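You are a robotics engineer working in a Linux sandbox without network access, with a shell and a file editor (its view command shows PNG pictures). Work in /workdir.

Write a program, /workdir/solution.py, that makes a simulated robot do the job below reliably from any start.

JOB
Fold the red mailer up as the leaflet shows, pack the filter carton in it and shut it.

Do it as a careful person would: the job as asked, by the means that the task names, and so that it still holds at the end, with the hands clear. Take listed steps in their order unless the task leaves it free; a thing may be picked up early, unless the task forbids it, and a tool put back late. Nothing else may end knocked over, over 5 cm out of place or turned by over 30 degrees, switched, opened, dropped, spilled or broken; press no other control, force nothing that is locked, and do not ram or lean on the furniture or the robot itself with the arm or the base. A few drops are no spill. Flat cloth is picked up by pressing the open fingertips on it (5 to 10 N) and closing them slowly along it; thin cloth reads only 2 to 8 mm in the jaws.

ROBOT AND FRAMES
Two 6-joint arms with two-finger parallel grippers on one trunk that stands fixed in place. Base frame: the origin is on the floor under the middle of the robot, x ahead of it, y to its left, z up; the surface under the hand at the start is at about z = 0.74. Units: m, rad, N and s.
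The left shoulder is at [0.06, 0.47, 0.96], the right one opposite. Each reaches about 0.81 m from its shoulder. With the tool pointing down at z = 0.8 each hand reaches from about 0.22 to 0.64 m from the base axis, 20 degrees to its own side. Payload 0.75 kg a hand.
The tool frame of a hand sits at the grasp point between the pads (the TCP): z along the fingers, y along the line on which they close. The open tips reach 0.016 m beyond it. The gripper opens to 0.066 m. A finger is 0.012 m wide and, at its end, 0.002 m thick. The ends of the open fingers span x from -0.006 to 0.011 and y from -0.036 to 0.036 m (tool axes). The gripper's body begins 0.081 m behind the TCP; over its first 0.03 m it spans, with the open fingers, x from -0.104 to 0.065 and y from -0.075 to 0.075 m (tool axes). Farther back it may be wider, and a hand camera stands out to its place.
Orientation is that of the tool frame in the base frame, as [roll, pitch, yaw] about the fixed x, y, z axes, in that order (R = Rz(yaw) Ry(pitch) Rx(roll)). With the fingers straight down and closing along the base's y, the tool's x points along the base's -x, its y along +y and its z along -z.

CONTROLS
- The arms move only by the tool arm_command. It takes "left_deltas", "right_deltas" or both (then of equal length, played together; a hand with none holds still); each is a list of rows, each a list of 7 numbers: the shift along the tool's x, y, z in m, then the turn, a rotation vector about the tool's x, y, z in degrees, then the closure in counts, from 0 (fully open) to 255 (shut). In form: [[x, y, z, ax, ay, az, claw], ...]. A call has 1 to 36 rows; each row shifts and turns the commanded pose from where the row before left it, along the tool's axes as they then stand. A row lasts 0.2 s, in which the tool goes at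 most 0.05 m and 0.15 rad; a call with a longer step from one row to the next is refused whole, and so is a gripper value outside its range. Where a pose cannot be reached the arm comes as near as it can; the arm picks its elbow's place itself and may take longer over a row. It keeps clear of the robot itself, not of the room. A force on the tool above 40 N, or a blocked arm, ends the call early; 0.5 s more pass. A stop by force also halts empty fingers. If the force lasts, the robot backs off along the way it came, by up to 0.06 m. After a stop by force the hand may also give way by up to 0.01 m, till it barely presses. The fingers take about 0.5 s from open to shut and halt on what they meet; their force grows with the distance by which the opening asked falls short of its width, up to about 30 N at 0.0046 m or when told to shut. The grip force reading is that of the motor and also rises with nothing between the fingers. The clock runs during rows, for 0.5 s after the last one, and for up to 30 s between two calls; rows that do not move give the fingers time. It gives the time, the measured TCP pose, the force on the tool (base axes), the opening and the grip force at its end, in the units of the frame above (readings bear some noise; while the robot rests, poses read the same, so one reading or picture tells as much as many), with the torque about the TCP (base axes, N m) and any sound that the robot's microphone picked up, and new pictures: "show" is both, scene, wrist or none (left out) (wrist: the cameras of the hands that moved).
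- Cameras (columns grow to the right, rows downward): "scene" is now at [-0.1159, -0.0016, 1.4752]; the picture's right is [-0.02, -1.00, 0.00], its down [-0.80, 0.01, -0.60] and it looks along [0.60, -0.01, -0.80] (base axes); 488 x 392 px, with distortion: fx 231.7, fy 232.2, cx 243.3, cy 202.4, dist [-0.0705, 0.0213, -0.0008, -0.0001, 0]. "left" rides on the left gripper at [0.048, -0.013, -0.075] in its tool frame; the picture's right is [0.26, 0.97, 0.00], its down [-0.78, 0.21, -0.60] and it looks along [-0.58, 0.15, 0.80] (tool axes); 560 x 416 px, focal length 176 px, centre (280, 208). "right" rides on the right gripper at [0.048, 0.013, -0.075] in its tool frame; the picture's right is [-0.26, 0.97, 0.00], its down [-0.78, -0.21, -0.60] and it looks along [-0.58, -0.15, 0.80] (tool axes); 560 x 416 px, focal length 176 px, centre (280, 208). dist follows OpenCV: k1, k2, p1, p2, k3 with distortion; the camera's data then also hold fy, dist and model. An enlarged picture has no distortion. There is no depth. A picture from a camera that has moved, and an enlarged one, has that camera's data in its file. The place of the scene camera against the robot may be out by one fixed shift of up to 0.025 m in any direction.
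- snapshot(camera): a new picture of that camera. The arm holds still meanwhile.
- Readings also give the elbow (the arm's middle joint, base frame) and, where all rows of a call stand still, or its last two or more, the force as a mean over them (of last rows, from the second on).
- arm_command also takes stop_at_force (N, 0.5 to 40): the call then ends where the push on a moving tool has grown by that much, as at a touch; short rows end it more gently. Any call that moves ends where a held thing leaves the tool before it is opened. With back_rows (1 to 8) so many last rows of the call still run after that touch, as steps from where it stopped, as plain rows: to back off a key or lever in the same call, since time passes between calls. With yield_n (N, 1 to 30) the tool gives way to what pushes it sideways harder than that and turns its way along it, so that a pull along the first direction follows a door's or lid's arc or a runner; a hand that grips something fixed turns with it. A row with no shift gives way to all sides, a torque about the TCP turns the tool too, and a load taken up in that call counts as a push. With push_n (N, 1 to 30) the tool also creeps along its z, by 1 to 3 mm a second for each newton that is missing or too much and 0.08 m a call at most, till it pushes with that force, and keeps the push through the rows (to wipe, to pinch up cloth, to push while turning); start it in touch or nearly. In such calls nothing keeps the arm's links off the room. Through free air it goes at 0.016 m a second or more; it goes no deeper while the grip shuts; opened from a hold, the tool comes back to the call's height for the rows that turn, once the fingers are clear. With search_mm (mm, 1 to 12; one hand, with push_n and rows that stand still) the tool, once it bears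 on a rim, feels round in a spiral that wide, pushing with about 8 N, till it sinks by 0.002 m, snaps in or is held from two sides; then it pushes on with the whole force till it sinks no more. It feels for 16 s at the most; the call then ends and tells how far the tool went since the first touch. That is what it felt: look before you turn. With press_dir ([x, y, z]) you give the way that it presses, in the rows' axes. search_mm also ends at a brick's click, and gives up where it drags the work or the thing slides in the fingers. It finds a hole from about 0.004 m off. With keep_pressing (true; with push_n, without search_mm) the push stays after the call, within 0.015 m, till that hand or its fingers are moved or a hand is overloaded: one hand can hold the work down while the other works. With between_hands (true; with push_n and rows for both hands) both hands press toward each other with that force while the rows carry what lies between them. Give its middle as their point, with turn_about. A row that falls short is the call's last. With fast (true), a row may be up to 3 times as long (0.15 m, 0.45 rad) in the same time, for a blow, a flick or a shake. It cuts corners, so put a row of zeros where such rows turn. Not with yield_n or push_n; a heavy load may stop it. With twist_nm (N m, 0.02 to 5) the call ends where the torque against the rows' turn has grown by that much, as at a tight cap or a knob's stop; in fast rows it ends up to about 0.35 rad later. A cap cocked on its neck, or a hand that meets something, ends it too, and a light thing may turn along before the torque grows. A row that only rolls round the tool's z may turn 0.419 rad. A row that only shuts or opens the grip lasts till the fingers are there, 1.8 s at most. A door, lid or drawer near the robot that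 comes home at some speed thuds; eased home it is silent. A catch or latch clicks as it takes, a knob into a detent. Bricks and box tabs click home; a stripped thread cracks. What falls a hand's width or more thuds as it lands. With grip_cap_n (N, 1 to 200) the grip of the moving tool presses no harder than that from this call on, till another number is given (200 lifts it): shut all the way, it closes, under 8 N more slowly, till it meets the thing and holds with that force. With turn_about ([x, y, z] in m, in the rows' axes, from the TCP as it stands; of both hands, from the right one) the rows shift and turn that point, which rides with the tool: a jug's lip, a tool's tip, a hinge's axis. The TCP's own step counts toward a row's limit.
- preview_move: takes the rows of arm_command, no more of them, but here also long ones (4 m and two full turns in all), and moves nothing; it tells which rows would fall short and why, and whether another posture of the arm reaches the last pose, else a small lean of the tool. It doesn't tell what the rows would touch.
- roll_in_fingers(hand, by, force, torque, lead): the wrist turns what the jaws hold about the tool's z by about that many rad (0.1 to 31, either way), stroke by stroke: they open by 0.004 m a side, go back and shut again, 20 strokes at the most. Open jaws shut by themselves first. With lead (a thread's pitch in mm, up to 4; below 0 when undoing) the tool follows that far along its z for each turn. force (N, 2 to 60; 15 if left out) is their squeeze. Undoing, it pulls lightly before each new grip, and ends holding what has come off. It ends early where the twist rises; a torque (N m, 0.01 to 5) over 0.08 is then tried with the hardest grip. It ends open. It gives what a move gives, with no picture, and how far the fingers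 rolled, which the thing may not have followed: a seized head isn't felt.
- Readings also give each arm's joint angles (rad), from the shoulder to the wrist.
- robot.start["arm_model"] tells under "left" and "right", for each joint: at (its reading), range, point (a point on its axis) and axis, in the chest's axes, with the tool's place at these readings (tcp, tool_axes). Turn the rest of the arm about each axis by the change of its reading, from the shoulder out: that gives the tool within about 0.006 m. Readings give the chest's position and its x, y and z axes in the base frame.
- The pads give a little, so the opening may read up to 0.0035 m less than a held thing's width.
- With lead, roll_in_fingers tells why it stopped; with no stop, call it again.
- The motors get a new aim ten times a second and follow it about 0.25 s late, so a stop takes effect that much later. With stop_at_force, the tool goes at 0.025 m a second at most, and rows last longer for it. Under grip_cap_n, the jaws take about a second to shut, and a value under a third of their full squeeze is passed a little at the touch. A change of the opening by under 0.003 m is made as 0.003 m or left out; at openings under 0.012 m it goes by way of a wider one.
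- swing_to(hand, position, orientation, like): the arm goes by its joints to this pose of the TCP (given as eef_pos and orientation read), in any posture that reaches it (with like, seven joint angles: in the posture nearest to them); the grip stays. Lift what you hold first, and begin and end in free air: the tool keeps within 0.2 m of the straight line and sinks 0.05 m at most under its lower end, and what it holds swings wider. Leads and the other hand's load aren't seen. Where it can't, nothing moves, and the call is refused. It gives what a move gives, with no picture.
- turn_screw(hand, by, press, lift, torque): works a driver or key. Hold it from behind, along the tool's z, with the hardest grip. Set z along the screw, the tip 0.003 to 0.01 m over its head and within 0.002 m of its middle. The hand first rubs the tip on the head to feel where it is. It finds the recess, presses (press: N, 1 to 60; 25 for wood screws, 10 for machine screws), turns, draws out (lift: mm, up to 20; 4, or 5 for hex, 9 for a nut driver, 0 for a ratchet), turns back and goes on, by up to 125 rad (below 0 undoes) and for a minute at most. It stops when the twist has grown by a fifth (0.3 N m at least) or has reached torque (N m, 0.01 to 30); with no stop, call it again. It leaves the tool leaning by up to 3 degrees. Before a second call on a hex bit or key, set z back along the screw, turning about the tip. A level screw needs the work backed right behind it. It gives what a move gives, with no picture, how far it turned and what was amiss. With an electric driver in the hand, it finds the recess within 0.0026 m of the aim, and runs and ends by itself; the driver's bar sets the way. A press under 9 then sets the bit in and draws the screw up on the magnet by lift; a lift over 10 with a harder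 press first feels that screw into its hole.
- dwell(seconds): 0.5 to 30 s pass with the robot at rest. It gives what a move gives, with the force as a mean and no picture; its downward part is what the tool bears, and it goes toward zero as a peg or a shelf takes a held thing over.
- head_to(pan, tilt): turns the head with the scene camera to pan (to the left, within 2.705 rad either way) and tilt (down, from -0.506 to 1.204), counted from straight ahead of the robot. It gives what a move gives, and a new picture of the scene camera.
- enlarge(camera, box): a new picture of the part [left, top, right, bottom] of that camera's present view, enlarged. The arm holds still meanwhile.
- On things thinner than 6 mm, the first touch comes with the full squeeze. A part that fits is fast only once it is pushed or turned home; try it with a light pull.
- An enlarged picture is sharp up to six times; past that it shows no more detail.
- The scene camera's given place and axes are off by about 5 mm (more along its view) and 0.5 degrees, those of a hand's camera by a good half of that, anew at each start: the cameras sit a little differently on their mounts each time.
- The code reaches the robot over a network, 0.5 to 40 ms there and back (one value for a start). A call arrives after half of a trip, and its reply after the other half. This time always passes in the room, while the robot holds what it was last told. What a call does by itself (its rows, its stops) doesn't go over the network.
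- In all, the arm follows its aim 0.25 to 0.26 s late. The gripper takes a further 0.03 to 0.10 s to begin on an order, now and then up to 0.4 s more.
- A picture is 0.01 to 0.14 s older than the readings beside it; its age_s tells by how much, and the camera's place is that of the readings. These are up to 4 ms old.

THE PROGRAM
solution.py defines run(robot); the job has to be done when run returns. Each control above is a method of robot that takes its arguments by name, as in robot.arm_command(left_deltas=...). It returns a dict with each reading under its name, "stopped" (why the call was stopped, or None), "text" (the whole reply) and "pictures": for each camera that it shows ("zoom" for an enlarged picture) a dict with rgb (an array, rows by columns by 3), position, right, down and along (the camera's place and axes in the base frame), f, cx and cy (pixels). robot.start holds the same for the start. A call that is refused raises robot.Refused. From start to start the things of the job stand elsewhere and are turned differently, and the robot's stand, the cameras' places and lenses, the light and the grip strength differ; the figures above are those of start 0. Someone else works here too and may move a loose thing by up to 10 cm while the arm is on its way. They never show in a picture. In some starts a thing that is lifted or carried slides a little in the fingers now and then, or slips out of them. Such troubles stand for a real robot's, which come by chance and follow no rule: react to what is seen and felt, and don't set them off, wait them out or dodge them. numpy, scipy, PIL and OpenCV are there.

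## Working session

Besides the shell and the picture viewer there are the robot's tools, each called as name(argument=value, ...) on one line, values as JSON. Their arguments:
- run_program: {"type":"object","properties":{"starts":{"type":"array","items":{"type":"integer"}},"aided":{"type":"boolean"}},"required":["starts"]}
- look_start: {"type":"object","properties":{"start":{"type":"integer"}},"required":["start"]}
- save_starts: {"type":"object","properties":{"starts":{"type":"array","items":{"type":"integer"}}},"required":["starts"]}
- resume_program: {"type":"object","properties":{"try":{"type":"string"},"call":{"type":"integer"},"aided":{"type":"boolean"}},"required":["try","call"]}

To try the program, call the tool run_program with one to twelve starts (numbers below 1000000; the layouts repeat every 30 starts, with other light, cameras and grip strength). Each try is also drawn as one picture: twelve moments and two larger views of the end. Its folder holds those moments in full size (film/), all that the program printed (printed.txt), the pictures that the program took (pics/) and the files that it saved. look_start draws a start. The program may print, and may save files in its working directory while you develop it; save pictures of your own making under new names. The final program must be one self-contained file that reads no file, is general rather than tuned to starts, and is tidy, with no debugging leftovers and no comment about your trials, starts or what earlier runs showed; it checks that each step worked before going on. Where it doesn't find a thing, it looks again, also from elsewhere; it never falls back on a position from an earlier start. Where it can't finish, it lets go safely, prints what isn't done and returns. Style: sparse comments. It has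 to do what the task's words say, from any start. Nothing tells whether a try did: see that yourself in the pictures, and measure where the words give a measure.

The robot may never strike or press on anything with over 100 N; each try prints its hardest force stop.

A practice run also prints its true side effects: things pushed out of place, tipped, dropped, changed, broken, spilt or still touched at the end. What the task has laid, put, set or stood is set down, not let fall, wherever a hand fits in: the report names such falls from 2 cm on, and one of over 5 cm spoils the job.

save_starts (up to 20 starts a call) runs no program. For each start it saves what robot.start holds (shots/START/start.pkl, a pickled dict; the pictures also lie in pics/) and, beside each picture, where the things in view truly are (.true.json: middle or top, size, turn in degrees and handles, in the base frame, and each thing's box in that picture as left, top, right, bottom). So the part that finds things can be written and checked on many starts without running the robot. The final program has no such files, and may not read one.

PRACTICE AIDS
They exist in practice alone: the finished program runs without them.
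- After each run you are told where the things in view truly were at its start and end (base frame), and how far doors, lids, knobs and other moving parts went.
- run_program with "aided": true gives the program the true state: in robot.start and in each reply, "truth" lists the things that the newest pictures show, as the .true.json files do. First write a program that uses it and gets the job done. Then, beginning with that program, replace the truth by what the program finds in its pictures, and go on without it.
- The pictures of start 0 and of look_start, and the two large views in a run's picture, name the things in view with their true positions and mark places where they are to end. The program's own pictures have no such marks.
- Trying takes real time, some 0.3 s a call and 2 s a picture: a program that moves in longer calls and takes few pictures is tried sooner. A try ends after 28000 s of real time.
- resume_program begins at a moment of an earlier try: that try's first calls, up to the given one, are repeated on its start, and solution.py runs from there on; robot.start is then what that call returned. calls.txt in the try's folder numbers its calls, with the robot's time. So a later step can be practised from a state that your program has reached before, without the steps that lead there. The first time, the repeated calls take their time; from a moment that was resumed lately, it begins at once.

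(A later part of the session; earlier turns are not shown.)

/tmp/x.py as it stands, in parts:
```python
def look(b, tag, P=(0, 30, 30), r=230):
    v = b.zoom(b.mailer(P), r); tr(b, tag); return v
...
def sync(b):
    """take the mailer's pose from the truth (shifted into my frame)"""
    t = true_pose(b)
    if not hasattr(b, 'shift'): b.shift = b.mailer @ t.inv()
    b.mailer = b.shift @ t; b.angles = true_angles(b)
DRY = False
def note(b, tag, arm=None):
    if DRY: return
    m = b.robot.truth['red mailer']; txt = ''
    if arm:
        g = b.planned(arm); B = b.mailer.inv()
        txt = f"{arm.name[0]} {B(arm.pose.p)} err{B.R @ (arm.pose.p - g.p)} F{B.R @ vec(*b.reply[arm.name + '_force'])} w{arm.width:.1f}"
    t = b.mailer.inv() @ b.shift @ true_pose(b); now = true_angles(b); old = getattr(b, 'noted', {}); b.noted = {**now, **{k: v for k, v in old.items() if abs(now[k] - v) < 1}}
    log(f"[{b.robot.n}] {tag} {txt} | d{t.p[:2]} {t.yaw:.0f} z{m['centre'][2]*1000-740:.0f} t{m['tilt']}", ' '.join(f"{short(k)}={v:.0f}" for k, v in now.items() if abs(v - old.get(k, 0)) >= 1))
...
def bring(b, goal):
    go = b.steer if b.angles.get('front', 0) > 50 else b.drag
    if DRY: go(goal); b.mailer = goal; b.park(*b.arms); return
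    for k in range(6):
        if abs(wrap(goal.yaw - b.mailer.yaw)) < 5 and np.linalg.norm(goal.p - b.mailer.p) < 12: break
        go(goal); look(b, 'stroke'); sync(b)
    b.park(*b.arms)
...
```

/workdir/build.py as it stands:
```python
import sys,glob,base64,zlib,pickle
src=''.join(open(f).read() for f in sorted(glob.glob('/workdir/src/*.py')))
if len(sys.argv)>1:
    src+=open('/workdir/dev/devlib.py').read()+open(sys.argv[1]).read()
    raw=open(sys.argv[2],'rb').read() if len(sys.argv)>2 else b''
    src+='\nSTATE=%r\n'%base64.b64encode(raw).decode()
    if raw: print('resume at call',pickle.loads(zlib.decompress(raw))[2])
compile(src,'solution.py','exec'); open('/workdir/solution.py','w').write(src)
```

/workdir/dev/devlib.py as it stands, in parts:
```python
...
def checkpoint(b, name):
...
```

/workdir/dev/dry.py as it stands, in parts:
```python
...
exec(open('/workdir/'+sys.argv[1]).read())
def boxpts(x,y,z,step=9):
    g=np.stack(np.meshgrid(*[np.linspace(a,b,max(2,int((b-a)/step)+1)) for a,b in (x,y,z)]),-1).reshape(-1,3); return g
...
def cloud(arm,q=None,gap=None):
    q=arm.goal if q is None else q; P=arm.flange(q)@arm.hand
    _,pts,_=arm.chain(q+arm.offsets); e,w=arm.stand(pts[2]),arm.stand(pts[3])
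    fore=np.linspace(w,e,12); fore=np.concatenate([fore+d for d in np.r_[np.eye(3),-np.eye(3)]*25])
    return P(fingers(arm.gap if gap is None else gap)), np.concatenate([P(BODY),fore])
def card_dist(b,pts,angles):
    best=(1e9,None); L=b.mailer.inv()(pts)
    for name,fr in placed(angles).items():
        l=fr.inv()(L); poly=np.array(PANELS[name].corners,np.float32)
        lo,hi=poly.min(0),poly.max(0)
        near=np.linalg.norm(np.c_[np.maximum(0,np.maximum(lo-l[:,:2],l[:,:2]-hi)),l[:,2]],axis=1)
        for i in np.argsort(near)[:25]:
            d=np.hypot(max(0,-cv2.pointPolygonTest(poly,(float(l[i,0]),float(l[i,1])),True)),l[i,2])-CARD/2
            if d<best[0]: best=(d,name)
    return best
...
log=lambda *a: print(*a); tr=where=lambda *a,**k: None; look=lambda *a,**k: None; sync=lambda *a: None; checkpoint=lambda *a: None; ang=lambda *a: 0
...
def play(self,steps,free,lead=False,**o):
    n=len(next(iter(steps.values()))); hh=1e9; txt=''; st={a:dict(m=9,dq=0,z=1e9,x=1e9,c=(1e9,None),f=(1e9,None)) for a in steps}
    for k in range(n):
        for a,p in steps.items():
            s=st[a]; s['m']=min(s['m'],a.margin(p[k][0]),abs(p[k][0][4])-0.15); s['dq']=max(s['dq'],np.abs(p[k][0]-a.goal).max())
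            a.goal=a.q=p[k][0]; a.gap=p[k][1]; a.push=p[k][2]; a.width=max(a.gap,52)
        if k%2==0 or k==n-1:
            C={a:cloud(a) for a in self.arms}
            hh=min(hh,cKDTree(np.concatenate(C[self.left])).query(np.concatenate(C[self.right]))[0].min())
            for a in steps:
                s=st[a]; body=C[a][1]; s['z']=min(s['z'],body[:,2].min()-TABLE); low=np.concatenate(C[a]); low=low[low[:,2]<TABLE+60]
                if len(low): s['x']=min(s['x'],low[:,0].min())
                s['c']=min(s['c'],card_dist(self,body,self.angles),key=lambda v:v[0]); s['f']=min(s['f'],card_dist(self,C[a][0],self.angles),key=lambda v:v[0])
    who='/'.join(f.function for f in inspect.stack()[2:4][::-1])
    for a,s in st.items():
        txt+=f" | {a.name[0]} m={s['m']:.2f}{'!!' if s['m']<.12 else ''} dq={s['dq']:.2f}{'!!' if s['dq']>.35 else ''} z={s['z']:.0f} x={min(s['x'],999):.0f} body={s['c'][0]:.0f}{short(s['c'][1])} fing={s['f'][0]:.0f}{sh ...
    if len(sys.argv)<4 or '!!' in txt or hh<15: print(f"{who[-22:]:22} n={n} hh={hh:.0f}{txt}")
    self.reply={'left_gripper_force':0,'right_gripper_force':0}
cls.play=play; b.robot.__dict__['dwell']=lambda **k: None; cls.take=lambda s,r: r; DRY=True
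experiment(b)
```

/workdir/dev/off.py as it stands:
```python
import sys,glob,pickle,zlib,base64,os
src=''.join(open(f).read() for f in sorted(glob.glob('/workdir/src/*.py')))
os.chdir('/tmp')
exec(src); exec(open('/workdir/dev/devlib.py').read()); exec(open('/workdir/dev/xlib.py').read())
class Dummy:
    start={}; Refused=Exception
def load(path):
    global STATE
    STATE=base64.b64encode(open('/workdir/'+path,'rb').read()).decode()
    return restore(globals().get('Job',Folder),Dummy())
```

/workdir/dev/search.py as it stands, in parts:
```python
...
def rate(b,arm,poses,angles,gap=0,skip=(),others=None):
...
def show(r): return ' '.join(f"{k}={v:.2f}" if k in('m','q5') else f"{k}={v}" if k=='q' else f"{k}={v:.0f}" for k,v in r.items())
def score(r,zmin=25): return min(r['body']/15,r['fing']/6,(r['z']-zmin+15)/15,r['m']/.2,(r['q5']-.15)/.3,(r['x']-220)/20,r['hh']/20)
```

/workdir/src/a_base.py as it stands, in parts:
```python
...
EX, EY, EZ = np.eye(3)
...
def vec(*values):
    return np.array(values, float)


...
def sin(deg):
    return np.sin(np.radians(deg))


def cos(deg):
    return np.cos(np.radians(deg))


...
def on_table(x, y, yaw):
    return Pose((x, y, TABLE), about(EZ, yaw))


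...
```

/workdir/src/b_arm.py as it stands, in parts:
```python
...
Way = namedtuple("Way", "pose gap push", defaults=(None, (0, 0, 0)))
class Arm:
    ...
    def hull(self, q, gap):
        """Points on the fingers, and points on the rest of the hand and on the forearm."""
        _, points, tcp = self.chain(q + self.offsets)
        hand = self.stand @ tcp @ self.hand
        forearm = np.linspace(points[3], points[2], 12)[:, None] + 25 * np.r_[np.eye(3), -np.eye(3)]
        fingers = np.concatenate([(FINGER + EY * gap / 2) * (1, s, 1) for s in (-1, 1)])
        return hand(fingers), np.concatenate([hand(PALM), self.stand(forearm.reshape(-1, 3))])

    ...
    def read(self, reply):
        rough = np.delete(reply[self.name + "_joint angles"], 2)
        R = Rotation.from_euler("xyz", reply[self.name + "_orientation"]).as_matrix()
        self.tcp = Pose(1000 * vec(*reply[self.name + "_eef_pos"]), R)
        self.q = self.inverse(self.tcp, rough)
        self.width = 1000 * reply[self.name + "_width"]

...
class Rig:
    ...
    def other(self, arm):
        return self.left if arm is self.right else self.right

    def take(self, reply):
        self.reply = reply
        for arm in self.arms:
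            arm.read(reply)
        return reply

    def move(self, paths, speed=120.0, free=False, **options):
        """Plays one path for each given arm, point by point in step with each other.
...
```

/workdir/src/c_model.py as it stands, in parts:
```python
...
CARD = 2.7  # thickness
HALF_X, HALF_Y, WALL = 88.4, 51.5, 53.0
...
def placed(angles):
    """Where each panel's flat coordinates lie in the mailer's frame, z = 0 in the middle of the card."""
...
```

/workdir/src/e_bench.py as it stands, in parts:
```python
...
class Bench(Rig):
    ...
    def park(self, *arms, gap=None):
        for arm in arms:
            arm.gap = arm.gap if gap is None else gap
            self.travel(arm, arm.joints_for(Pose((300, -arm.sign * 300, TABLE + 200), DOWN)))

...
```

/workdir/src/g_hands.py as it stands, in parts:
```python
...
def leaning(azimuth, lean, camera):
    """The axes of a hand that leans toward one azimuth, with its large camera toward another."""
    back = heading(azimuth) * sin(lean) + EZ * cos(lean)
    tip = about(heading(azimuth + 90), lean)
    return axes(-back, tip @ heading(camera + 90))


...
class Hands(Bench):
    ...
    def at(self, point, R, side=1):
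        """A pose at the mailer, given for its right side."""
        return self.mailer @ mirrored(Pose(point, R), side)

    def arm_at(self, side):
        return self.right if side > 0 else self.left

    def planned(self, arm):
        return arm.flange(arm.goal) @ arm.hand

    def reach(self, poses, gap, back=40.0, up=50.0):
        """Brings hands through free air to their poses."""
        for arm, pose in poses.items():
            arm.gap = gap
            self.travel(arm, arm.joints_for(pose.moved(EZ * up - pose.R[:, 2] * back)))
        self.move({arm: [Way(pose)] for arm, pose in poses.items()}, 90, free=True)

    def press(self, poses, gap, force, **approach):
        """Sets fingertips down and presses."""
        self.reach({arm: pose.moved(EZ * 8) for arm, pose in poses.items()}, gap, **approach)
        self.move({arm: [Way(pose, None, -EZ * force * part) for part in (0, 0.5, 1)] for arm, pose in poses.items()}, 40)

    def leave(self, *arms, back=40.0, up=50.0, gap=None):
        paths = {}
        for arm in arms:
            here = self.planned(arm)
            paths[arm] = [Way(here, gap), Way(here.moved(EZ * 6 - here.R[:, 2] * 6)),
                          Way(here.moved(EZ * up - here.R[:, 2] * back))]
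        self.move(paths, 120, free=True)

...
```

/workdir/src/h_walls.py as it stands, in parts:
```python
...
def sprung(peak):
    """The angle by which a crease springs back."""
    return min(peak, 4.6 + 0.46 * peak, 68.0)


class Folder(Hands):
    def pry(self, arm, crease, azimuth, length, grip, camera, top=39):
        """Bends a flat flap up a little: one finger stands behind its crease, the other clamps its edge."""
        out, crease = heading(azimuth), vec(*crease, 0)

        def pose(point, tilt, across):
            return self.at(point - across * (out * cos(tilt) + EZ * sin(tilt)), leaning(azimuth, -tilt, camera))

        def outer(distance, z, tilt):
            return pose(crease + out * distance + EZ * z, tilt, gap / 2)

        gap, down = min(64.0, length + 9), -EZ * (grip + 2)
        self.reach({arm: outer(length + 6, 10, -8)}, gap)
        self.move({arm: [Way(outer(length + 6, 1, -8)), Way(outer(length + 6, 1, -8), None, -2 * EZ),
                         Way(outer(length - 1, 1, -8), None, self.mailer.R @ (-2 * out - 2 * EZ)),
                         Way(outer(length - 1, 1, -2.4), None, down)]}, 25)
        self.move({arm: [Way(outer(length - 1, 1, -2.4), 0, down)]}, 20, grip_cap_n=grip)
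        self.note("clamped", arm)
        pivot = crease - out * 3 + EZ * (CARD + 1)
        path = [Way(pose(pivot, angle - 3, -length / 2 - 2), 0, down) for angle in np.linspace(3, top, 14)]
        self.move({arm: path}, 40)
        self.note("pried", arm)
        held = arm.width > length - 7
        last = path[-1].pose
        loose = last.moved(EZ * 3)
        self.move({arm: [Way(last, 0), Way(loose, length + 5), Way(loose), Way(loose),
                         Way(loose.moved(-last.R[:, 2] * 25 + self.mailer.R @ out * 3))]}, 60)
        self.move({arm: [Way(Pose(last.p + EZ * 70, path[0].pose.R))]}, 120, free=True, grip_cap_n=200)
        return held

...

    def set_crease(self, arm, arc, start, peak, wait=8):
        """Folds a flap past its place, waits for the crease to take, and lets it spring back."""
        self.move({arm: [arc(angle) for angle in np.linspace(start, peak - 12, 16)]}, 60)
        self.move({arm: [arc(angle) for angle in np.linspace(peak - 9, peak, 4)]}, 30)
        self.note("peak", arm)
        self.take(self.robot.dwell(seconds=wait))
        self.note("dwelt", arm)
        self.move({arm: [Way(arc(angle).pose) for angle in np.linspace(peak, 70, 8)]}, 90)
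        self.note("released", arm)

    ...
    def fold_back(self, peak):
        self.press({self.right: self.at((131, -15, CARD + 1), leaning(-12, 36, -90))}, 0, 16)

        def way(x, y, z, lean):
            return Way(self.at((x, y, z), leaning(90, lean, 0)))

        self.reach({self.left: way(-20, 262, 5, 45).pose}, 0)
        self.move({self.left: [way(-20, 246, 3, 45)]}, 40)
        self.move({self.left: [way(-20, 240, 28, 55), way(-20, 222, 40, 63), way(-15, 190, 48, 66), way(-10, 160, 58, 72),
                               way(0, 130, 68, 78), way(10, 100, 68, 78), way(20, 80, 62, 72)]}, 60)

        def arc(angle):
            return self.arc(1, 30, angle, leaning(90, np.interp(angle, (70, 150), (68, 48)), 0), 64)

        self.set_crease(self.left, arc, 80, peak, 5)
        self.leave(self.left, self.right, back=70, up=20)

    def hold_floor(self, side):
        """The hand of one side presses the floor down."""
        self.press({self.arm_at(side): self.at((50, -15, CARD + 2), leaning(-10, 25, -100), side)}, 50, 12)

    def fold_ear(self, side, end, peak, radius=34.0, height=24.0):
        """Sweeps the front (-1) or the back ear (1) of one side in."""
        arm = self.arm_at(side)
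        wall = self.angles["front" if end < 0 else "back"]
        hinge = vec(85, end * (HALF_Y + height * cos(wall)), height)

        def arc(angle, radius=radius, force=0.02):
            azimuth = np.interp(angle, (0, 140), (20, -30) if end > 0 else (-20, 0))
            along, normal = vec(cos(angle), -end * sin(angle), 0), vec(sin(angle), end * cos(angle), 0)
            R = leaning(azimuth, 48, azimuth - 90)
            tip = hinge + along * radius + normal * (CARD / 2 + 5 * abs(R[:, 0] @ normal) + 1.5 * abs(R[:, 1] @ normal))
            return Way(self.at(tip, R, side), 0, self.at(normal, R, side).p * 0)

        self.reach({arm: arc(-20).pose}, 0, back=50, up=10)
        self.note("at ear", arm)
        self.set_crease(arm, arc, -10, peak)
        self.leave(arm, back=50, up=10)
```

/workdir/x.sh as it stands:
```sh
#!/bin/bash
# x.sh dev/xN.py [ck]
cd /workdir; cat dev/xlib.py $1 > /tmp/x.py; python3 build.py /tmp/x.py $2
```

```bash
cd /workdir && cat > /tmp/s1.py <<'E'
exec(open('/workdir/dev/search.py').read())
import itertools
b=load('runs/028_start19/ck_C.pkl')
b.mailer=on_table(390,10,-90); end=1; name='back ear'; res=[]
es=[-20,20,50,80,110,140]
for az1,lean0,lean1,cam,z,rad in itertools.product((-60,-45,-30,-20,-10,0),(44,52),(15,25,35,48,54),(-60,-90,-120,-150,180,150),(26,),(30,)):
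        worst=None
        for side in (1,-1):
            A=[{'front':85,'back':85,'tuck':15,(name,side):e,('front ear',side):85} for e in es]; P=[]
            for e in es:
                az=np.interp(e,(0,140),(10,az1)); R=leaning(az,np.interp(e,(20,140),(lean0,lean1)),az+cam)
                along, normal = vec(cos(e), -end * sin(e), 0), vec(sin(e), end * cos(e), 0)
                P.append(b.at(vec(85,end*54,z)+along*rad+normal*6,R,side))
            r=rate(b,b.arm_at(side),P,A,0,((name,side),))
            if worst is None or score(r,30)<score(worst,30): worst=r
        res.append((score(worst,30),az1,lean0,lean1,cam,show(worst)))
for r in sorted(res,reverse=True)[:14]: print('%.2f'%r[0],*r[1:])
E
time python3 /tmp/s1.py
```

```text
0.68 -20 52 48 180 body=10 fing=9 z=27 x=353 m=0.43 q5=0.42 hh=99 q=[ 2.   0.4 -2.5]
0.68 -20 44 48 180 body=10 fing=9 z=34 x=353 m=0.47 q5=0.42 hh=99 q=[ 2.   0.4 -2.5]
0.56 -10 52 54 180 body=11 fing=6 z=23 x=373 m=0.36 q5=0.62 hh=99 q=[ 1.8  0.6 -2.4]
0.56 -10 44 54 180 body=11 fing=6 z=23 x=373 m=0.40 q5=0.62 hh=99 q=[ 1.8  0.6 -2.4]
0.56 -20 52 54 180 body=19 fing=10 z=23 x=352 m=0.36 q5=0.52 hh=99 q=[ 2.1  0.5 -2.6]
0.56 -20 44 54 180 body=15 fing=10 z=23 x=352 m=0.40 q5=0.52 hh=99 q=[ 2.1  0.5 -2.6]
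0.49 -20 52 54 -90 body=9 fing=10 z=22 x=343 m=0.37 q5=0.51 hh=99 q=[2.2 0.5 2.1]
0.49 -20 44 54 -90 body=9 fing=10 z=22 x=343 m=0.34 q5=0.51 hh=99 q=[2.2 0.5 2.1]
0.49 -30 52 54 -90 body=17 fing=3 z=22 x=322 m=0.37 q5=0.45 hh=99 q=[2.6 0.5 1.8]
0.49 -30 44 54 -90 body=14 fing=3 z=22 x=322 m=0.34 q5=0.45 hh=99 q=[2.6 0.5 1.8]
0.48 -30 52 48 180 body=12 fing=3 z=27 x=335 m=0.36 q5=0.29 hh=99 q=[ 2.4  0.3 -2.6]
0.48 -30 44 48 180 body=12 fing=3 z=34 x=335 m=0.40 q5=0.29 hh=99 q=[ 2.4  0.3 -2.6]
0.47 -30 52 48 -90 body=10 fing=4 z=27 x=323 m=0.37 q5=0.29 hh=99 q=[2.4 0.3 2. ]
0.47 -30 44 48 -90 body=10 fing=4 z=35 x=323 m=0.34 q5=0.29 hh=99 q=[2.4 0.3 2. ]
real	0m10.907s
user	0m10.777s
sys	0m0.114s
```

```bash
cd /workdir && python3 - <<'E'
s=open('src/h_walls.py').read()
s=s.replace("def pry(self, arm, crease, azimuth, length, grip, camera, top=39):","def pry(self, arm, crease, azimuth, length, grip, camera, side=1, top=39):")
s=s.replace("leaning(azimuth, -tilt, camera))","leaning(azimuth, -tilt, camera), side)")
s=s.replace("self.mailer.R @ (-2 * out - 2 * EZ)","self.direction(-2 * out - 2 * EZ, side)").replace("self.mailer.R @ out * 3","self.direction(out * 3, side)")
s=s.replace("peak, wait=8)","peak, wait=13)").replace("80, peak, 5)","80, peak)")
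a=s.index("    def hold_floor")
s=s[:a]+'''    def hold_floor(self, side):
        """The hand of one side presses the floor down."""
        self.press({self.arm_at(side): self.at((25, -16, CARD + 1), leaning(0, 18, -90), side)}, 0, 12, back=70, up=10)

    def fold_ear(self, side, end, peak, radius=31.0, height=28.0):
        """Sweeps the front (-1) or the back ear (1) of one side in."""
        arm = self.arm_at(side)
        wall = self.angles["front" if end < 0 else "back"]
        hinge = vec(85, end * (HALF_Y + height * cos(wall)), height)

        def arc(angle):
            azimuth = np.interp(angle, (0, 140), (10, -22) if end > 0 else (-5, 0))
            R = leaning(azimuth, np.interp(angle, (0, 140), (45, 52 if end > 0 else 47)), azimuth - 90)
            along, normal = vec(cos(angle), -end * sin(angle), 0), vec(sin(angle), end * cos(angle), 0)
            tip = hinge + along * radius + normal * (CARD / 2 + 5 * abs(R[:, 0] @ normal) + 2 * abs(R[:, 1] @ normal))
            return Way(self.at(tip, R, side), 0, self.direction(-0.025 * sprung(max(angle, 0)) * normal, side))

        self.reach({arm: arc(-25).pose}, 0, back=40, up=0)
        self.note("at ear", arm)
        self.set_crease(arm, arc, -10, peak)
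        self.leave(arm, back=50, up=0)

    def roll_side(self, side, y=-15.0, radius=36.0):
        """Raises an outer wall and rolls the inner wall over it, with one finger on each."""
        arm = self.arm_at(side)

        def way(outer, fold, lean, gap):
            frame = placed({("outer", 1): outer, ("top", 1): fold / 2, ("inner", 1): fold / 2})["inner", 1]
            R = leaning(0, lean, -90)
            tip = frame((148.2 + radius, y, -CARD / 2 - 1))
            return Way(self.at(tip + gap / 2 * vec(cos(lean), 0, -sin(lean)), R, side), gap)

        R = leaning(0, 40, -90)
        self.reach({arm: self.at((212, y, 4), R, side)}, 0)
        self.move({arm: [Way(self.at((196, y, 3), R, side))]}, 40)
        self.note("under", arm)
        for stage in ([(8, 18, 42, 0), (20, 24, 42, 0), (32, 30, 42, 10)], [(45, 38, 42, 30), (58, 48, 42, 50)],
                      [(70, 58, 42, 58), (80, 70, 40, 60)], [(88, 82, 38, 56)], [(90, 96, 30, 50)], [(90, 110, 20, 44)]):
            self.move({arm: [way(*s) for s in stage]}, 40)
            self.note("roll %s" % (stage[-1],), arm)
        self.leave(self.other(arm), back=90, up=10)
        for stage in ([(90, 125, 14, 38)], [(90, 140, 9, 31)], [(90, 155, 4, 23)], [(90, 168, 0, 15)]):
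            self.move({arm: [way(*s) for s in stage]}, 30)
            self.note("roll %s" % (stage[-1],), arm)
        self.move({arm: [Way(self.at((85, y, 20), leaning(0, 0, -90), side), 0)]}, 30, grip_cap_n=200)
        self.take(self.robot.dwell(seconds=1))
        self.note("pressed", arm)
'''
open('src/h_walls.py','w').write(s)
s=open('src/g_hands.py').read()
s=s.replace('''    def arm_at(''','''    def direction(self, v, side=1):
        return self.mailer.R @ (v * vec(side, 1, 1))

    def arm_at(''')
open('src/g_hands.py','w').write(s)

s=open('dev/dry.py').read()
a=s.index("def boxpts"); b=s.index("def card_dist")
s=s[:a]+"def cloud(arm): return arm.hull(arm.goal,arm.gap)\n"+s[b:]
s=s.replace("m={s['m']:.2f}","m={s['m']:.2f}").replace("cls.play=play;","cls.play=play; b.robot.__dict__['Refused']=Exception;")
open('dev/dry.py','w').write(s)
E
cat > dev/x3.py <<'E'
def experiment(b):
    L, R = b.left, b.right
    for side in (1, -1):
        log(b.pry(b.arm_at(side), (148.2, -25), 0, 51.1, 15, -90, side)); b.park(b.arm_at(side))
    look(b, 'pried'); sync(b); checkpoint(b, 'pried')
    for side in (1, -1):
        b.hold_floor(-side); b.note('holds', b.arm_at(-side))
        for end in (-1, 1):
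            b.fold_ear(side, end, 140); b.angles[('front ear' if end < 0 else 'back ear'), side] = 85
        b.leave(b.arm_at(-side), back=80, up=10)
        b.park(L, R); look(b, 'ears'); sync(b)
    checkpoint(b, 'ears')
    if DRY:
        b.hold_floor(-1); b.roll_side(1)
E
python3 dev/dry.py dev/x3.py runs/028_start19/ck_C.pkl 2>&1 | cut -c1-150
```

```text
reach/travel           n=23 hh=343 | r m=0.56 dq=0.13 z=181 x=999 body=84Rwing fing=75Rfear q=[ 0.1  0.9 -2.5]
pry/reach              n=5 hh=346 | r m=0.52 dq=0.05 z=91 x=340 body=53Rwing fing=8Rinner q=[ 0.1  0.7 -2.5]
experiment/pry         n=8 hh=359 | r m=0.51 dq=0.05 z=82 x=337 body=42Rwing fing=1Rinner q=[ 0.   0.8 -2.4]
experiment/pry         n=1 hh=359 | r m=0.60 dq=0.00 z=82 x=338 body=42Rwing fing=-1Rinner q=[ 0.   0.8 -2.4]
experiment/pry         n=14 hh=253 | r m=0.25 dq=0.06 z=54 x=329 body=2front fing=-0Rinner q=[-0.4  1.6 -2.1]
experiment/pry         n=6 hh=231 | r m=0.25 dq=0.04 z=54 x=329 body=2front fing=2Rtop q=[-0.4  1.7 -2.1]
experiment/pry         n=6 hh=241 | r m=0.36 dq=0.13 z=97 x=343 body=36Rwing fing=17Rfear q=[-0.   1.  -2.3]
True
park/travel            n=21 hh=320 | r m=0.79 dq=0.14 z=178 x=999 body=73Rwing fing=66Rfear q=[-0.   1.2  0.6]
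reach/travel           n=23 hh=365 | l m=0.52 dq=0.14 z=181 x=999 body=84Lwing fing=75Lfear q=[ 0.1  0.8 -2.5]
pry/reach              n=5 hh=371 | l m=0.40 dq=0.05 z=91 x=336 body=53Lwing fing=9Linner q=[ 0.2  0.6 -2.6]
experiment/pry         n=8 hh=377 | l m=0.38 dq=0.06 z=82 x=332 body=42Lwing fing=-1Linner q=[ 0.   0.6 -2.4]
experiment/pry         n=1 hh=377 | l m=0.47 dq=0.00 z=82 x=334 body=42Lwing fing=-1Linner q=[ 0.   0.6 -2.4]
experiment/pry         n=14 hh=271 | l m=0.40 dq=0.06 z=54 x=328 body=2front fing=1Linner q=[-0.4  1.4 -2. ]
experiment/pry         n=6 hh=252 | l m=0.40 dq=0.03 z=54 x=328 body=2front fing=2Ltop q=[-0.4  1.5 -2.1]
experiment/pry         n=6 hh=264 | l m=0.51 dq=0.11 z=97 x=341 body=36Lwing fing=17Lfear q=[-0.   0.9 -2.4]
True
park/travel            n=22 hh=343 | l m=0.77 dq=0.13 z=177 x=999 body=71Lwing fing=64Lfear q=[-0.   1.2  0.6]
reach/travel           n=22 hh=263 | l m=0.58 dq=0.14 z=157 x=999 body=31tuck fing=48front q=[ 0.3  0.7 -2.5]
press/reach            n=5 hh=263 | l m=0.44 dq=0.04 z=81 x=345 body=21lid fing=8floor q=[ 0.3  0.6 -2.5]
hold_floor/press       n=3 hh=277 | l m=0.43 dq=0.02 z=73 x=341 body=20lid fing=0floor q=[ 0.3  0.6 -2.5]
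reach/travel           n=13 hh=121 | r m=0.38 dq=0.14 z=72 x=299 body=93Rinner fing=23Rfear q=[1.8 0.5 2.3]
fold_ear/reach         n=3 hh=116 | r m=0.37 dq=0.05 z=44 x=271 body=54Rinner fing=7Rfear q=[1.9 0.5 2.2]
fold_ear/set_crease    n=16 hh=79 | r m=0.38 dq=0.04 z=40 x=278 body=34Rwing fing=-1Rfear q=[1.6 0.6 2.4]
fold_ear/set_crease    n=4 hh=75 | r m=0.42 dq=0.00 z=39 x=326 body=35Rwing fing=6Rfear q=[1.6 0.6 2.4]
fold_ear/set_crease    n=8 hh=75 | r m=0.42 dq=0.02 z=39 x=324 body=34Rwing fing=6Rfear q=[1.6 0.6 2.4]
fold_ear/leave         n=4 hh=104 | r m=0.42 dq=0.05 z=41 x=324 body=43Rinner fing=13Rfear q=[1.5 0.6 2.4]
reach/travel           n=9 hh=150 | r m=0.33 dq=0.12 z=72 x=460 body=57Rwing fing=25Rbear q=[1.  0.9 2.7]
fold_ear/reach         n=3 hh=127 | r m=0.34 dq=0.03 z=44 x=448 body=17Rwing fing=5Rbear q=[1.  0.9 2.7]
fold_ear/set_crease    n=16 hh=76 | r m=0.31 dq=0.09 z=30 x=340 body=12Rwing fing=-1Rbear q=[2.1 0.5 2.2]
fold_ear/set_crease    n=4 hh=71 | r m=0.29 dq=0.03 z=29 x=337 body=10Rwing fing=12Rfear q=[2.2 0.4 2.1]
fold_ear/set_crease    n=8 hh=71 | r m=0.29 dq=0.10 z=29 x=337 body=10Rwing fing=12Rfear q=[1.5 0.6 2.4]
fold_ear/leave         n=4 hh=108 | r m=0.46 dq=0.05 z=36 x=372 body=27Rwing fing=21Rbear q=[1.5 0.7 2.5]
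experiment/leave       n=6 hh=133 | l m=0.43 dq=0.05 z=73 x=341 body=20lid fing=0floor q=[ 0.3  0.7 -2.5]
park/travel            n=22 hh=176 | l m=0.61 dq=0.14 z=164 x=999 body=32tuck fing=54front q=[-0.   1.2  0.6]
park/travel            n=14 hh=372 | r m=0.54 dq=0.13 z=83 x=999 body=60Rwing fing=54Rbear q=[-0.   1.2  0.6]
reach/travel           n=22 hh=233 | r m=0.60 dq=0.14 z=157 x=999 body=31tuck fing=48front q=[ 0.2  0.9 -2.4]
press/reach            n=5 hh=234 | r m=0.42 dq=0.04 z=81 x=346 body=21lid fing=8floor q=[ 0.2  0.8 -2.4]
hold_floor/press       n=3 hh=252 | r m=0.40 dq=0.02 z=73 x=342 body=20lid fing=0floor q=[ 0.2  0.7 -2.4]
reach/travel           n=14 hh=114 | l m=0.40 dq=0.13 z=72 x=296 body=94Linner fing=23Lfear q=[1.9 0.6 2.1]
fold_ear/reach         n=3 hh=116 | l m=0.40 dq=0.06 z=44 x=266 body=55Linner fing=7Lfear q=[2.  0.5 2. ]
fold_ear/set_crease    n=16 hh=79 | l m=0.40 dq=0.04 z=40 x=273 body=34Lwing fing=-1Lfear q=[1.7 0.6 2.2]
fold_ear/set_crease    n=4 hh=75 | l m=0.42 dq=0.00 z=39 x=322 body=35Lwing fing=6Lfear q=[1.7 0.6 2.2]
fold_ear/set_crease    n=8 hh=75 | l m=0.42 dq=0.02 z=39 x=319 body=34Lwing fing=6Lfear q=[1.8 0.6 2.2]
fold_ear/leave         n=4 hh=104 | l m=0.43 dq=0.06 z=41 x=319 body=43Lwing fing=13Lfear q=[1.6 0.6 2.3]
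reach/travel           n=8 hh=135 | l m=0.46 dq=0.14 z=72 x=457 body=57Lwing fing=25Lbear q=[1.  0.9 2.6]
fold_ear/reach         n=3 hh=127 | l m=0.48 dq=0.03 z=44 x=444 body=17Lwing fing=5Lbear q=[1.1 0.8 2.6]
fold_ear/set_crease    n=16 hh=76 | l m=0.37 dq=0.09 z=30 x=336 body=12Lwing fing=-1Lbear q=[2.2 0.5 2. ]
fold_ear/set_crease    n=4 hh=71 | l m=0.35 dq=0.03 z=29 x=333 body=10Lwing fing=12Lfear q=[2.3 0.5 1.9]
fold_ear/set_crease    n=8 hh=71 | l m=0.35 dq=0.09 z=29 x=333 body=10Lwing fing=12Lfear q=[1.7 0.6 2.2]
fold_ear/leave         n=4 hh=108 | l m=0.46 dq=0.05 z=36 x=367 body=27Lwing fing=21Lbear q=[1.6 0.7 2.3]
experiment/leave       n=6 hh=133 | r m=0.40 dq=0.05 z=73 x=342 body=20lid fing=0floor q=[ 0.2  0.9 -2.4]
park/travel            n=13 hh=154 | l m=0.54 dq=0.13 z=84 x=999 body=57Lwing fing=52Lbear q=[-0.   1.2  0.6]
park/travel            n=22 hh=241 | r m=0.65 dq=0.14 z=165 x=999 body=31tuck fing=51Rfear q=[-0.   1.2  0.6]
reach/travel           n=22 hh=263 | l m=0.58 dq=0.14 z=157 x=999 body=31tuck fing=48front q=[ 0.3  0.7 -2.5]
press/reach            n=5 hh=263 | l m=0.44 dq=0.04 z=81 x=345 body=21lid fing=8floor q=[ 0.3  0.6 -2.5]
hold_floor/press       n=3 hh=277 | l m=0.43 dq=0.02 z=73 x=341 body=20lid fing=0floor q=[ 0.3  0.6 -2.5]
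reach/travel           n=15 hh=213 | r m=0.48 dq=0.13 z=111 x=999 body=148Rwing fing=88Rinner q=[1.1 0.7 2.6]
roll_side/reach        n=5 hh=201 | r m=0.49 dq=0.06 z=30 x=342 body=89Rinner fing=10Rinner q=[1.4 0.6 2.3]
experiment/roll_side   n=3 hh=185 | r m=0.47 dq=0.01 z=29 x=342 body=78Rinner fing=-1Rinner q=[1.4 0.6 2.3]
experiment/roll_side   n=10 hh=149 | r m=0.48 dq=0.04 z=33 x=342 body=79Rinner fing=3Rinner q=[1.3 0.6 2.6]
experiment/roll_side   n=6 hh=97 | r m=0.36 dq=0.02 z=87 x=361 body=56Rwing fing=43Rfear q=[1.2 0.6 2.7]
experiment/roll_side   n=6 hh=56 | r m=0.19 dq=0.04 z=87 x=353 body=31Rwing fing=20Rfear q=[1.1 0.6 2.9]
experiment/roll_side   n=3 hh=46 | r m=0.08!! dq=0.04 z=81 x=350 body=27Rwing fing=5Rfear q=[1.  0.5 3. ]
experiment/roll_side   n=2 hh=38 | r m=-0.30!! dq=0.19 z=86 x=351 body=25Rwing fing=0Rfear q=[0.7 0.6 3.4]
experiment/roll_side   n=3 hh=26 | r m=-0.65!! dq=0.13 z=97 x=353 body=26Rwing fing=-1Rfear q=[0.3 0.7 3.7]
roll_side/leave        n=6 hh=24 | l m=0.43 dq=0.06 z=73 x=341 body=20lid fing=0floor q=[ 0.3  0.8 -2.5]
experiment/roll_side   n=2 hh=56 | r m=-0.79!! dq=0.08 z=107 x=355 body=25Rwing fing=-1Rfear q=[0.2 0.8 3.8]
experiment/roll_side   n=2 hh=56 | r m=-0.87!! dq=0.05 z=104 x=353 body=25Rwing fing=-1Rfear q=[0.1 0.9 3.9]
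experiment/roll_side   n=2 hh=57 | r m=-0.94!! dq=0.05 z=102 x=353 body=24Rwing fing=-1Rfear q=[0. 1. 4.]
experiment/roll_side   n=2 hh=52 | r m=-0.98!! dq=0.04 z=101 x=352 body=24Rwing fing=-1Rfear q=[-0.   1.1  4. ]
experiment/roll_side   n=1 hh=58 | r m=-0.97!! dq=0.03 z=101 x=353 body=24Rwing fing=-1Rfear q=[-0.  1.  4.]
```

```bash
cd /workdir && python3 - <<'E'
s=open('src/h_walls.py').read()
a=s.index("        R = leaning(0, 40, -90)\n        self.reach({arm: self.at((212")
b=s.index("            self.move({arm: [way(*s) for s in stage]}, 40)")
s=s[:a]+'''        R = leaning(-12, 28, -102)
        self.reach({arm: self.at((210, y, 4), R, side)}, 0)
        self.move({arm: [Way(self.at((194, y, 2.5), R, side))]}, 40)
        self.note("under", arm)
        for stage in ([(6, 18, 28, 0, 46)], [(14, 22, 28, 0, 45), (22, 26, 27, 0, 43)], [(32, 30, 26, 0, 41), (45, 38, 24, 20, 38)],
                      [(58, 48, 21, 40)], [(70, 58, 19, 56), (80, 70, 18, 60)], [(88, 82, 18, 56)], [(90, 96, 18, 50)], [(90, 110, 18, 44)]):
'''+s[b:]
s=s.replace("def roll_side(self, side, y=-15.0, radius=36.0):","def roll_side(self, side, y=-15.0):").replace("def way(outer, fold, lean, gap):","def way(outer, fold, lean, gap, radius=36.0):")
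s=s.replace('''            R = leaning(0, lean, -90)
            tip = frame((148.2 + radius, y, -CARD / 2 - 1))
            return Way(self.at(tip + gap / 2 * vec(cos(lean), 0, -sin(lean)), R, side), gap)
''','''            skew = min(0, 1.2 * (18 - lean))
            R = leaning(skew, lean, skew - 90)
            tip = frame((148.2 + radius, y, -CARD / 2 - 1))
            return Way(self.at(tip + gap / 2 * R[:, 1], R, side), gap)
''')
open('src/h_walls.py','w').write(s)
E
sed -i 's/(148.2, -25), 0, 51.1, 15, -90, side)/(148.2, -16), 0, 51.1, 15, -90, side, 35)/' dev/x3.py
python3 dev/dry.py dev/x3.py runs/028_start19/ck_C.pkl 2>&1 | cut -c1-150 | sed -n '5,6p;14,15p;60,90p'; python3 - <<'E'
exec(open('/workdir/dev/off.py').read())
print(leaning(0,20,-90))
E
```

```text
experiment/pry         n=14 hh=260 | r m=0.29 dq=0.06 z=61 x=343 body=12front fing=-0Rinner q=[-0.3  1.5 -2.1]
experiment/pry         n=6 hh=240 | r m=0.29 dq=0.04 z=61 x=341 body=12front fing=2Rtop q=[-0.3  1.6 -2.1]
experiment/pry         n=14 hh=280 | l m=0.43 dq=0.05 z=61 x=340 body=12front fing=1Linner q=[-0.3  1.4 -2.1]
experiment/pry         n=6 hh=263 | l m=0.43 dq=0.03 z=61 x=340 body=12front fing=2Ltop q=[-0.3  1.4 -2.1]
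experiment/roll_side   n=3 hh=152 | r m=-0.37!! dq=0.02 z=53 x=319 body=79Rinner fing=-1Rinner q=[ 1.1  0.4 -3.4]
experiment/roll_side   n=3 hh=151 | r m=-0.27!! dq=0.05 z=61 x=332 body=85Rinner fing=5Rinner q=[ 0.9  0.4 -3.2]
experiment/roll_side   n=6 hh=141 | r m=-0.12!! dq=0.05 z=81 x=345 body=86Rwing fing=26Rinner q=[ 0.7  0.5 -2.9]
experiment/roll_side   n=6 hh=117 | r m=0.15 dq=0.05 z=113 x=365 body=62Rwing fing=56Rinner q=[ 0.5  0.6 -2.7]
experiment/roll_side   n=3 hh=90 | r m=0.37 dq=0.04 z=139 x=999 body=51Rwing fing=43Rfear q=[ 0.4  0.7 -2.6]
experiment/roll_side   n=6 hh=44 | r m=0.44 dq=0.03 z=140 x=999 body=35Rwing fing=35Rfear q=[ 0.3  0.8 -2.6]
experiment/roll_side   n=3 hh=29 | r m=0.51 dq=0.02 z=129 x=362 body=30Rwing fing=15Rfear q=[ 0.3  0.8 -2.5]
experiment/roll_side   n=2 hh=25 | r m=0.53 dq=0.02 z=119 x=359 body=28Rwing fing=5Rfear q=[ 0.3  0.8 -2.5]
experiment/roll_side   n=2 hh=23 | r m=0.53 dq=0.01 z=110 x=355 body=26Rwing fing=-0Rfear q=[ 0.3  0.7 -2.5]
roll_side/leave        n=6 hh=20 | l m=0.43 dq=0.06 z=73 x=341 body=20lid fing=0floor q=[ 0.3  0.8 -2.5]
experiment/roll_side   n=2 hh=56 | r m=0.53 dq=0.05 z=107 x=355 body=25Rwing fing=-1Rfear q=[ 0.2  0.8 -2.4]
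experiment/roll_side   n=2 hh=56 | r m=0.49 dq=0.05 z=104 x=353 body=25Rwing fing=-1Rfear q=[ 0.1  0.9 -2.4]
experiment/roll_side   n=2 hh=57 | r m=0.45 dq=0.05 z=102 x=353 body=24Rwing fing=-1Rfear q=[ 0.   1.  -2.3]
experiment/roll_side   n=2 hh=52 | r m=0.42 dq=0.04 z=101 x=352 body=24Rwing fing=-1Rfear q=[-0.   1.1 -2.2]
experiment/roll_side   n=1 hh=58 | r m=0.43 dq=0.03 z=101 x=353 body=24Rwing fing=-1Rfear q=[-0.   1.  -2.3]
[[-0.   0.9 -0.3]
 [ 1.   0.  -0. ]
 [ 0.  -0.3 -0.9]]
```

```bash
cd /workdir && python3 - <<'E'
s=open('src/h_walls.py').read()
s=s.replace('''            skew = min(0, 1.2 * (18 - lean))
            R = leaning(skew, lean, skew - 90)
''','''            R = leaning(0, lean, np.interp(outer, (0, 58), (-145, -90)))
''').replace("R = leaning(-12, 28, -102)","R = leaning(0, 28, -145)")
open('src/h_walls.py','w').write(s)
E
python3 dev/dry.py dev/x3.py runs/028_start19/ck_C.pkl 2>&1 | cut -c1-150 | sed -n '58,66p'; ./x.sh dev/x3.py runs/028_start19/ck_C.pkl
```

```text
reach/travel           n=21 hh=193 | r m=0.55 dq=0.14 z=130 x=999 body=130Rwing fing=89Rinner q=[ 0.7  0.7 -2.3]
roll_side/reach        n=5 hh=152 | r m=0.37 dq=0.06 z=45 x=336 body=87Rinner fing=6Rinner q=[ 0.9  0.5 -2.5]
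experiment/roll_side   n=3 hh=136 | r m=0.36 dq=0.02 z=43 x=322 body=74Rwing fing=-1Rinner q=[ 0.9  0.5 -2.5]
experiment/roll_side   n=3 hh=138 | r m=0.37 dq=0.03 z=51 x=338 body=75Rwing fing=3Rinner q=[ 0.8  0.5 -2.5]
experiment/roll_side   n=6 hh=143 | r m=0.41 dq=0.03 z=73 x=350 body=70Rwing fing=24Rinner q=[ 0.7  0.6 -2.5]
experiment/roll_side   n=6 hh=116 | r m=0.41 dq=0.04 z=109 x=369 body=61Rwing fing=55Rinner q=[ 0.5  0.7 -2.6]
experiment/roll_side   n=4 hh=91 | r m=0.34 dq=0.03 z=138 x=999 body=49Rwing fing=43Rfear q=[ 0.4  0.7 -2.7]
experiment/roll_side   n=6 hh=44 | r m=0.37 dq=0.03 z=140 x=999 body=35Rwing fing=35Rfear q=[ 0.3  0.8 -2.6]
experiment/roll_side   n=3 hh=29 | r m=0.51 dq=0.02 z=129 x=362 body=30Rwing fing=15Rfear q=[ 0.3  0.8 -2.5]
resume at call 148
```

resume_program(try="028_start19", call=148, aided=true)

```text
start 19: the program ran to its end; ended at 428 s after 43 calls; force stops 0; side effects: parcel is still touched; picture: runs/029_start19/film.png
truly, at the start (base frame, m): red mailer middle [0.371, -0.014, 0.741], turned -3.0 degrees; filter carton middle [0.377, -0.326, 0.754], turned 134.0 degrees; red mailer inside top [0.372, -0.01, 0.743], turned -3.0 degrees; red mailer back wall middle [0.375, 0.065, 0.741], turned to -0.0 degrees (shut 90.0, open 0.0); red mailer lid middle [0.379, 0.141, 0.741], turned to -0.0 degrees (shut 90.0, open 0.0); red mailer left back ear middle [0.268, 0.068, 0.741], turned to 0.0 degrees (shut 90.0, open 0.0); red mailer left lid wing middle [0.283, 0.146, 0.741], turned to 0.0 degrees (shut 90.0, open 0.0); red mailer left outer wall middle [0.257, -0.008, 0.741], turned to -0.0 degrees (shut 90.0, open 0.0); red mailer right back ear middle [0.482, 0.058, 0.741], turned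 to 0.0 degrees (shut 90.0, open 0.0); red mailer right lid wing middle [0.475, 0.137, 0.741], turned to 0.0 degrees (shut 90.0, open 0.0); red mailer tuck flap middle [0.383, 0.213, 0.741], turned to -0.0 degrees (shut 90.0, open 0.0); red mailer left wall top middle [0.227, -0.006, 0.741], turned to -0.0 degrees (shut 90.0, open 0.0); red mailer right outer wall middle [0.486, -0.019, 0.741], turned to -0.0 degrees (shut 90.0, open 0.0); red mailer front wall middle [0.368, -0.091, 0.741], turned to 0.0 degrees (shut 90.0, open 0.0); red mailer left inner wall middle [0.198, -0.005, 0.741], turned to -0.0 degrees (shut 90.0, open 0.0); red mailer left front ear middle [0.26, -0.085, 0.741], turned to -0.0 degrees (shut 90.0, open 0.0)
truly, at the end (base frame, m): red mailer middle [0.379, 0.023, 0.741], turned -88.0 degrees; filter carton middle [0.377, -0.326, 0.754], turned 134.0 degrees; red mailer inside top [0.383, 0.023, 0.743], turned -88.0 degrees; red mailer left front ear middle [0.317, 0.128, 0.765], turned to -2.9 degrees (shut 90.0, open 0.0); red mailer front wall middle [0.321, 0.021, 0.767], turned to 74.5 degrees (shut 90.0, open 0.0); red mailer right front ear middle [0.345, -0.066, 0.772], turned to 82.7 degrees (shut 90.0, open 0.0); red mailer right back ear middle [0.422, -0.063, 0.773], turned to 84.4 degrees (shut 90.0, open 0.0); red mailer back wall middle [0.441, 0.025, 0.766], turned to 67.9 degrees (shut 90.0, open 0.0); red mailer right outer wall middle [0.383, -0.092, 0.742], turned to 0.1 degrees (shut 90.0, open 0.0); red mailer left outer wall middle [0.376, 0.138, 0.742], turned to 0.6 degrees (shut 90.0, open 0.0); red mailer left wall top middle [0.375, 0.168, 0.742], turned to -0.1 degrees (shut 90.0, open 0.0); red mailer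 left inner wall middle [0.374, 0.196, 0.747], turned to 10.5 degrees (shut 90.0, open 0.0); red mailer right wall top middle [0.383, -0.122, 0.742], turned to -0.5 degrees (shut 90.0, open 0.0); red mailer lid middle [0.469, 0.026, 0.837], turned to 0.5 degrees (shut 90.0, open 0.0); red mailer right inner wall middle [0.384, -0.15, 0.746], turned to 11.1 degrees (shut 90.0, open 0.0); red mailer left back ear middle [0.437, 0.132, 0.765], turned to -0.7 degrees (shut 90.0, open 0.0)
truly, parts that move: red mailer back wall turns from 90 (shut) to 0 (open) degrees: -0 at the start, -0.1 to 140.5 on the way, 67.9 at the end; red mailer lid turns from 90 (shut) to 0 (open) degrees: -0 at the start, -0.1 to 4.8 on the way, 0.5 at the end; red mailer left back ear turns from 90 (shut) to 0 (open) degrees: 0 at the start, -9.1 to 0.6 on the way, -0.7 at the end; red mailer left lid wing turns from 90 (shut) to 0 (open) degrees: 0 at the start, 0 to 0.6 on the way, 0.5 at the end; red mailer left outer wall turns from 90 (shut) to 0 (open) degrees: -0 at the start, -0.2 to 0.7 on the way, 0.6 at the end; red mailer right back ear turns from 90 (shut) to 0 (open) degrees: 0 at the start, -9.1 to 141.8 on the way, 84.4 at the end; red mailer right lid wing turns from 90 (shut) to 0 (open) degrees: 0 at the start, 0 to 0.5 on the way, 0.4 at the end; red mailer tuck flap turns from 90 (shut) to 0 (open) degrees: -0 at the start, -0 to 37.6 on the way, 15.2 at the end
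EXC
```

```bash
cd /workdir && cat $(ls -d runs/* | tail -1)/log.txt
```

```text
[152] clamped r [171.1 -17.5   2.2] err[ 2.9 -1.5 -0. ] F[ 7.1 -4.3 16.8] w57.4 | d[ 0. -0.] -0 z2 t0 front=84
[153] pried r [169.5 -17.8  16.9] err[ 0.9 -1.8 -1.4] F[10.  -4.3 17.1] w48.4 | d[-1.  0.] -0 z2 t0 Rinner=33
True
[160] clamped l [-169.6  -16.1    2. ] err[-1.3 -0.1 -0.2] F[-3.2 -1.  15.7] w58.8 | d[-1.  1.] 1 z2 t0 Rtop=-0 Rinner=11
[161] pried l [-168.7  -16.6   17.1] err[-0.2 -0.6 -1.2] F[-6.9 -1.6 15.6] w47.9 | d[1. 2.] 1 z2 t0 Ltop=2 Linner=32
True
[165] pried | box [379.  23. 741.] -88.0 0  front=84? back=77? tuck=15? Lfear=-3 Linner=10 Rfear=-3 Rinner=11
== checkpoint pried at call 165, t=333.3
[168] holds l [-23.9 -16.5   3.8] err[ 1.1 -0.5  0.1] F[ 0.5 -0.7  8.3] w0.0 | d[0. 0.] -0 z1 t0 Ltop=-0 Linner=10
[170] at ear r [111.5 -73.7  27.8] err[ 1.2 -0.1 -0.2] F[ 3.1 -1.8  2.5] w0.0 | d[0. 0.] -0 z1 t0 
[172] peak r [ 63.7 -30.8  28.5] err[-1.5 -0.8  0.5] F[ 3.5 -1.4  2.5] w0.0 | d[0. 0.] -0 z1 t0 front=74 Rfear=137
[173] dwelt r [ 62.1 -31.1  28.7] err[-3.  -1.   0.7] F[ 2.  -1.2  0.8] w0.0 | d[0. 0.] -0 z1 t0 Rfear=139
[174] released r [100.4 -25.   27.7] err[ 0.8  1.9 -0.3] F[-3.5  3.5 -3.2] w0.0 | d[0. 0.] -0 z1 t0 Rfear=83
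[177] at ear r [110.5  77.   28.6] err[0.2 0.1 0.6] F[ 2.6 -5.9  1.9] w0.0 | d[0. 0.] -0 z1 t0 
[179] peak r [63.8 35.4 28.9] err[-0.5  1.1  0.9] F[ 3.5 -3.8  2.7] w0.0 | d[0. 0.] -0 z1 t0 back=68 Rbear=138
[180] dwelt r [62.3 36.3 28.9] err[-2.1  2.   0.9] F[ 2.3 -1.1  1.1] w0.0 | d[0. 0.] -0 z1 t0 Rbear=142
[181] released r [100.   32.4  28.2] err[-0.1  2.   0.2] F[ 2.1 -4.3  2.2] w0.0 | d[0. 0.] -0 z1 t0 Rbear=84
[186] ears | box [379.  23. 741.] -88.0 0  front=74? back=68? tuck=15? Lfear=-3 Linner=10 Rfear=83 Rbear=84 Rinner=11
[189] holds r [ 23.7 -17.    3.4] err[-1.3 -1.  -0.3] F[ 2.1 -2.8  9.5] w0.0 | d[0. 0.] -0 z1 t0 
Traceback (most recent call last):
  File "solution.py", line 1052, in run
    try: experiment(b)
         ~~~~~~~~~~^^^
  File "solution.py", line 1088, in experiment
    b.fold_ear(side, end, 140); b.angles[('front ear' if end < 0 else 'back ear'), side] = 85
    ~~~~~~~~~~^^^^^^^^^^^^^^^^
  File "solution.py", line 953, in fold_ear
    self.reach({arm: arc(-25).pose}, 0, back=40, up=0)
    ~~~~~~~~~~^^^^^^^^^^^^^^^^^^^^^^^^^^^^^^^^^^^^^^^^
  File "solution.py", line 803, in reach
    self.move({arm: [Way(pose)] for arm, pose in poses.items()}, 90, free=True)
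    ~~~~~~~~~^^^^^^^^^^^^^^^^^^^^^^^^^^^^^^^^^^^^^^^^^^^^^^^^^^^^^^^^^^^^^^^^^^
  File "solution.py", line 286, in move
    return self.play(steps, free, lead=speed < 100, **options)
           ~~~~~~~~~^^^^^^^^^^^^^^^^^^^^^^^^^^^^^^^^^^^^^^^^^^
  File "solution.py", line 320, in play
    self.send(rows, options)
    ~~~~~~~~~^^^^^^^^^^^^^^^
  File "solution.py", line 350, in send
    raise Stopped(reply["stopped"] or short[0])
<run_path>.Stopped: left hand out of reach, approached as far as the arm can: row 4 (row 4: the arm would meet the robot's body; short by 0.006 m and 0.0 rad)

done: calls 191 real 182
```

```bash
cd /workdir && cat > dev/x3.py <<'E'
def experiment(b):
    L, R = b.left, b.right
    bring(b, on_table(408, 10, -90))
    for side in (1, -1):
        b.hold_floor(-side); b.note('holds', b.arm_at(-side))
        for end in (-1, 1):
            b.fold_ear(side, end, 141); b.angles[('front ear' if end < 0 else 'back ear'), side] = 85
        b.leave(b.arm_at(-side), back=80, up=10)
    b.park(L, R); look(b, 'ears'); sync(b)
    checkpoint(b, 'ears')
    b.hold_floor(-1); b.roll_side(1)
    b.move({R: [Way(b.planned(R), 30)] * 4}); b.leave(R, back=60, up=10)
    b.park(L, R); look(b, 'side', r=160); sync(b); checkpoint(b, 'side')
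E
python3 dev/dry.py dev/x3.py runs/029_start19/ck_pried.pkl q 2>&1 | cut -c1-150 ; ./x.sh dev/x3.py runs/029_start19/ck_pried.pkl
```

```text
reach/travel           n=40 hh=14 | r m=0.53 dq=0.14 z=98 x=999 body=36tuck fing=33Rwing q=[ 0.2  0.9 -2.5]
press/reach            n=5 hh=14 | r m=0.38 dq=0.04 z=81 x=370 body=22lid fing=8floor q=[ 0.2  0.8 -2.5]
resume at call 165
```

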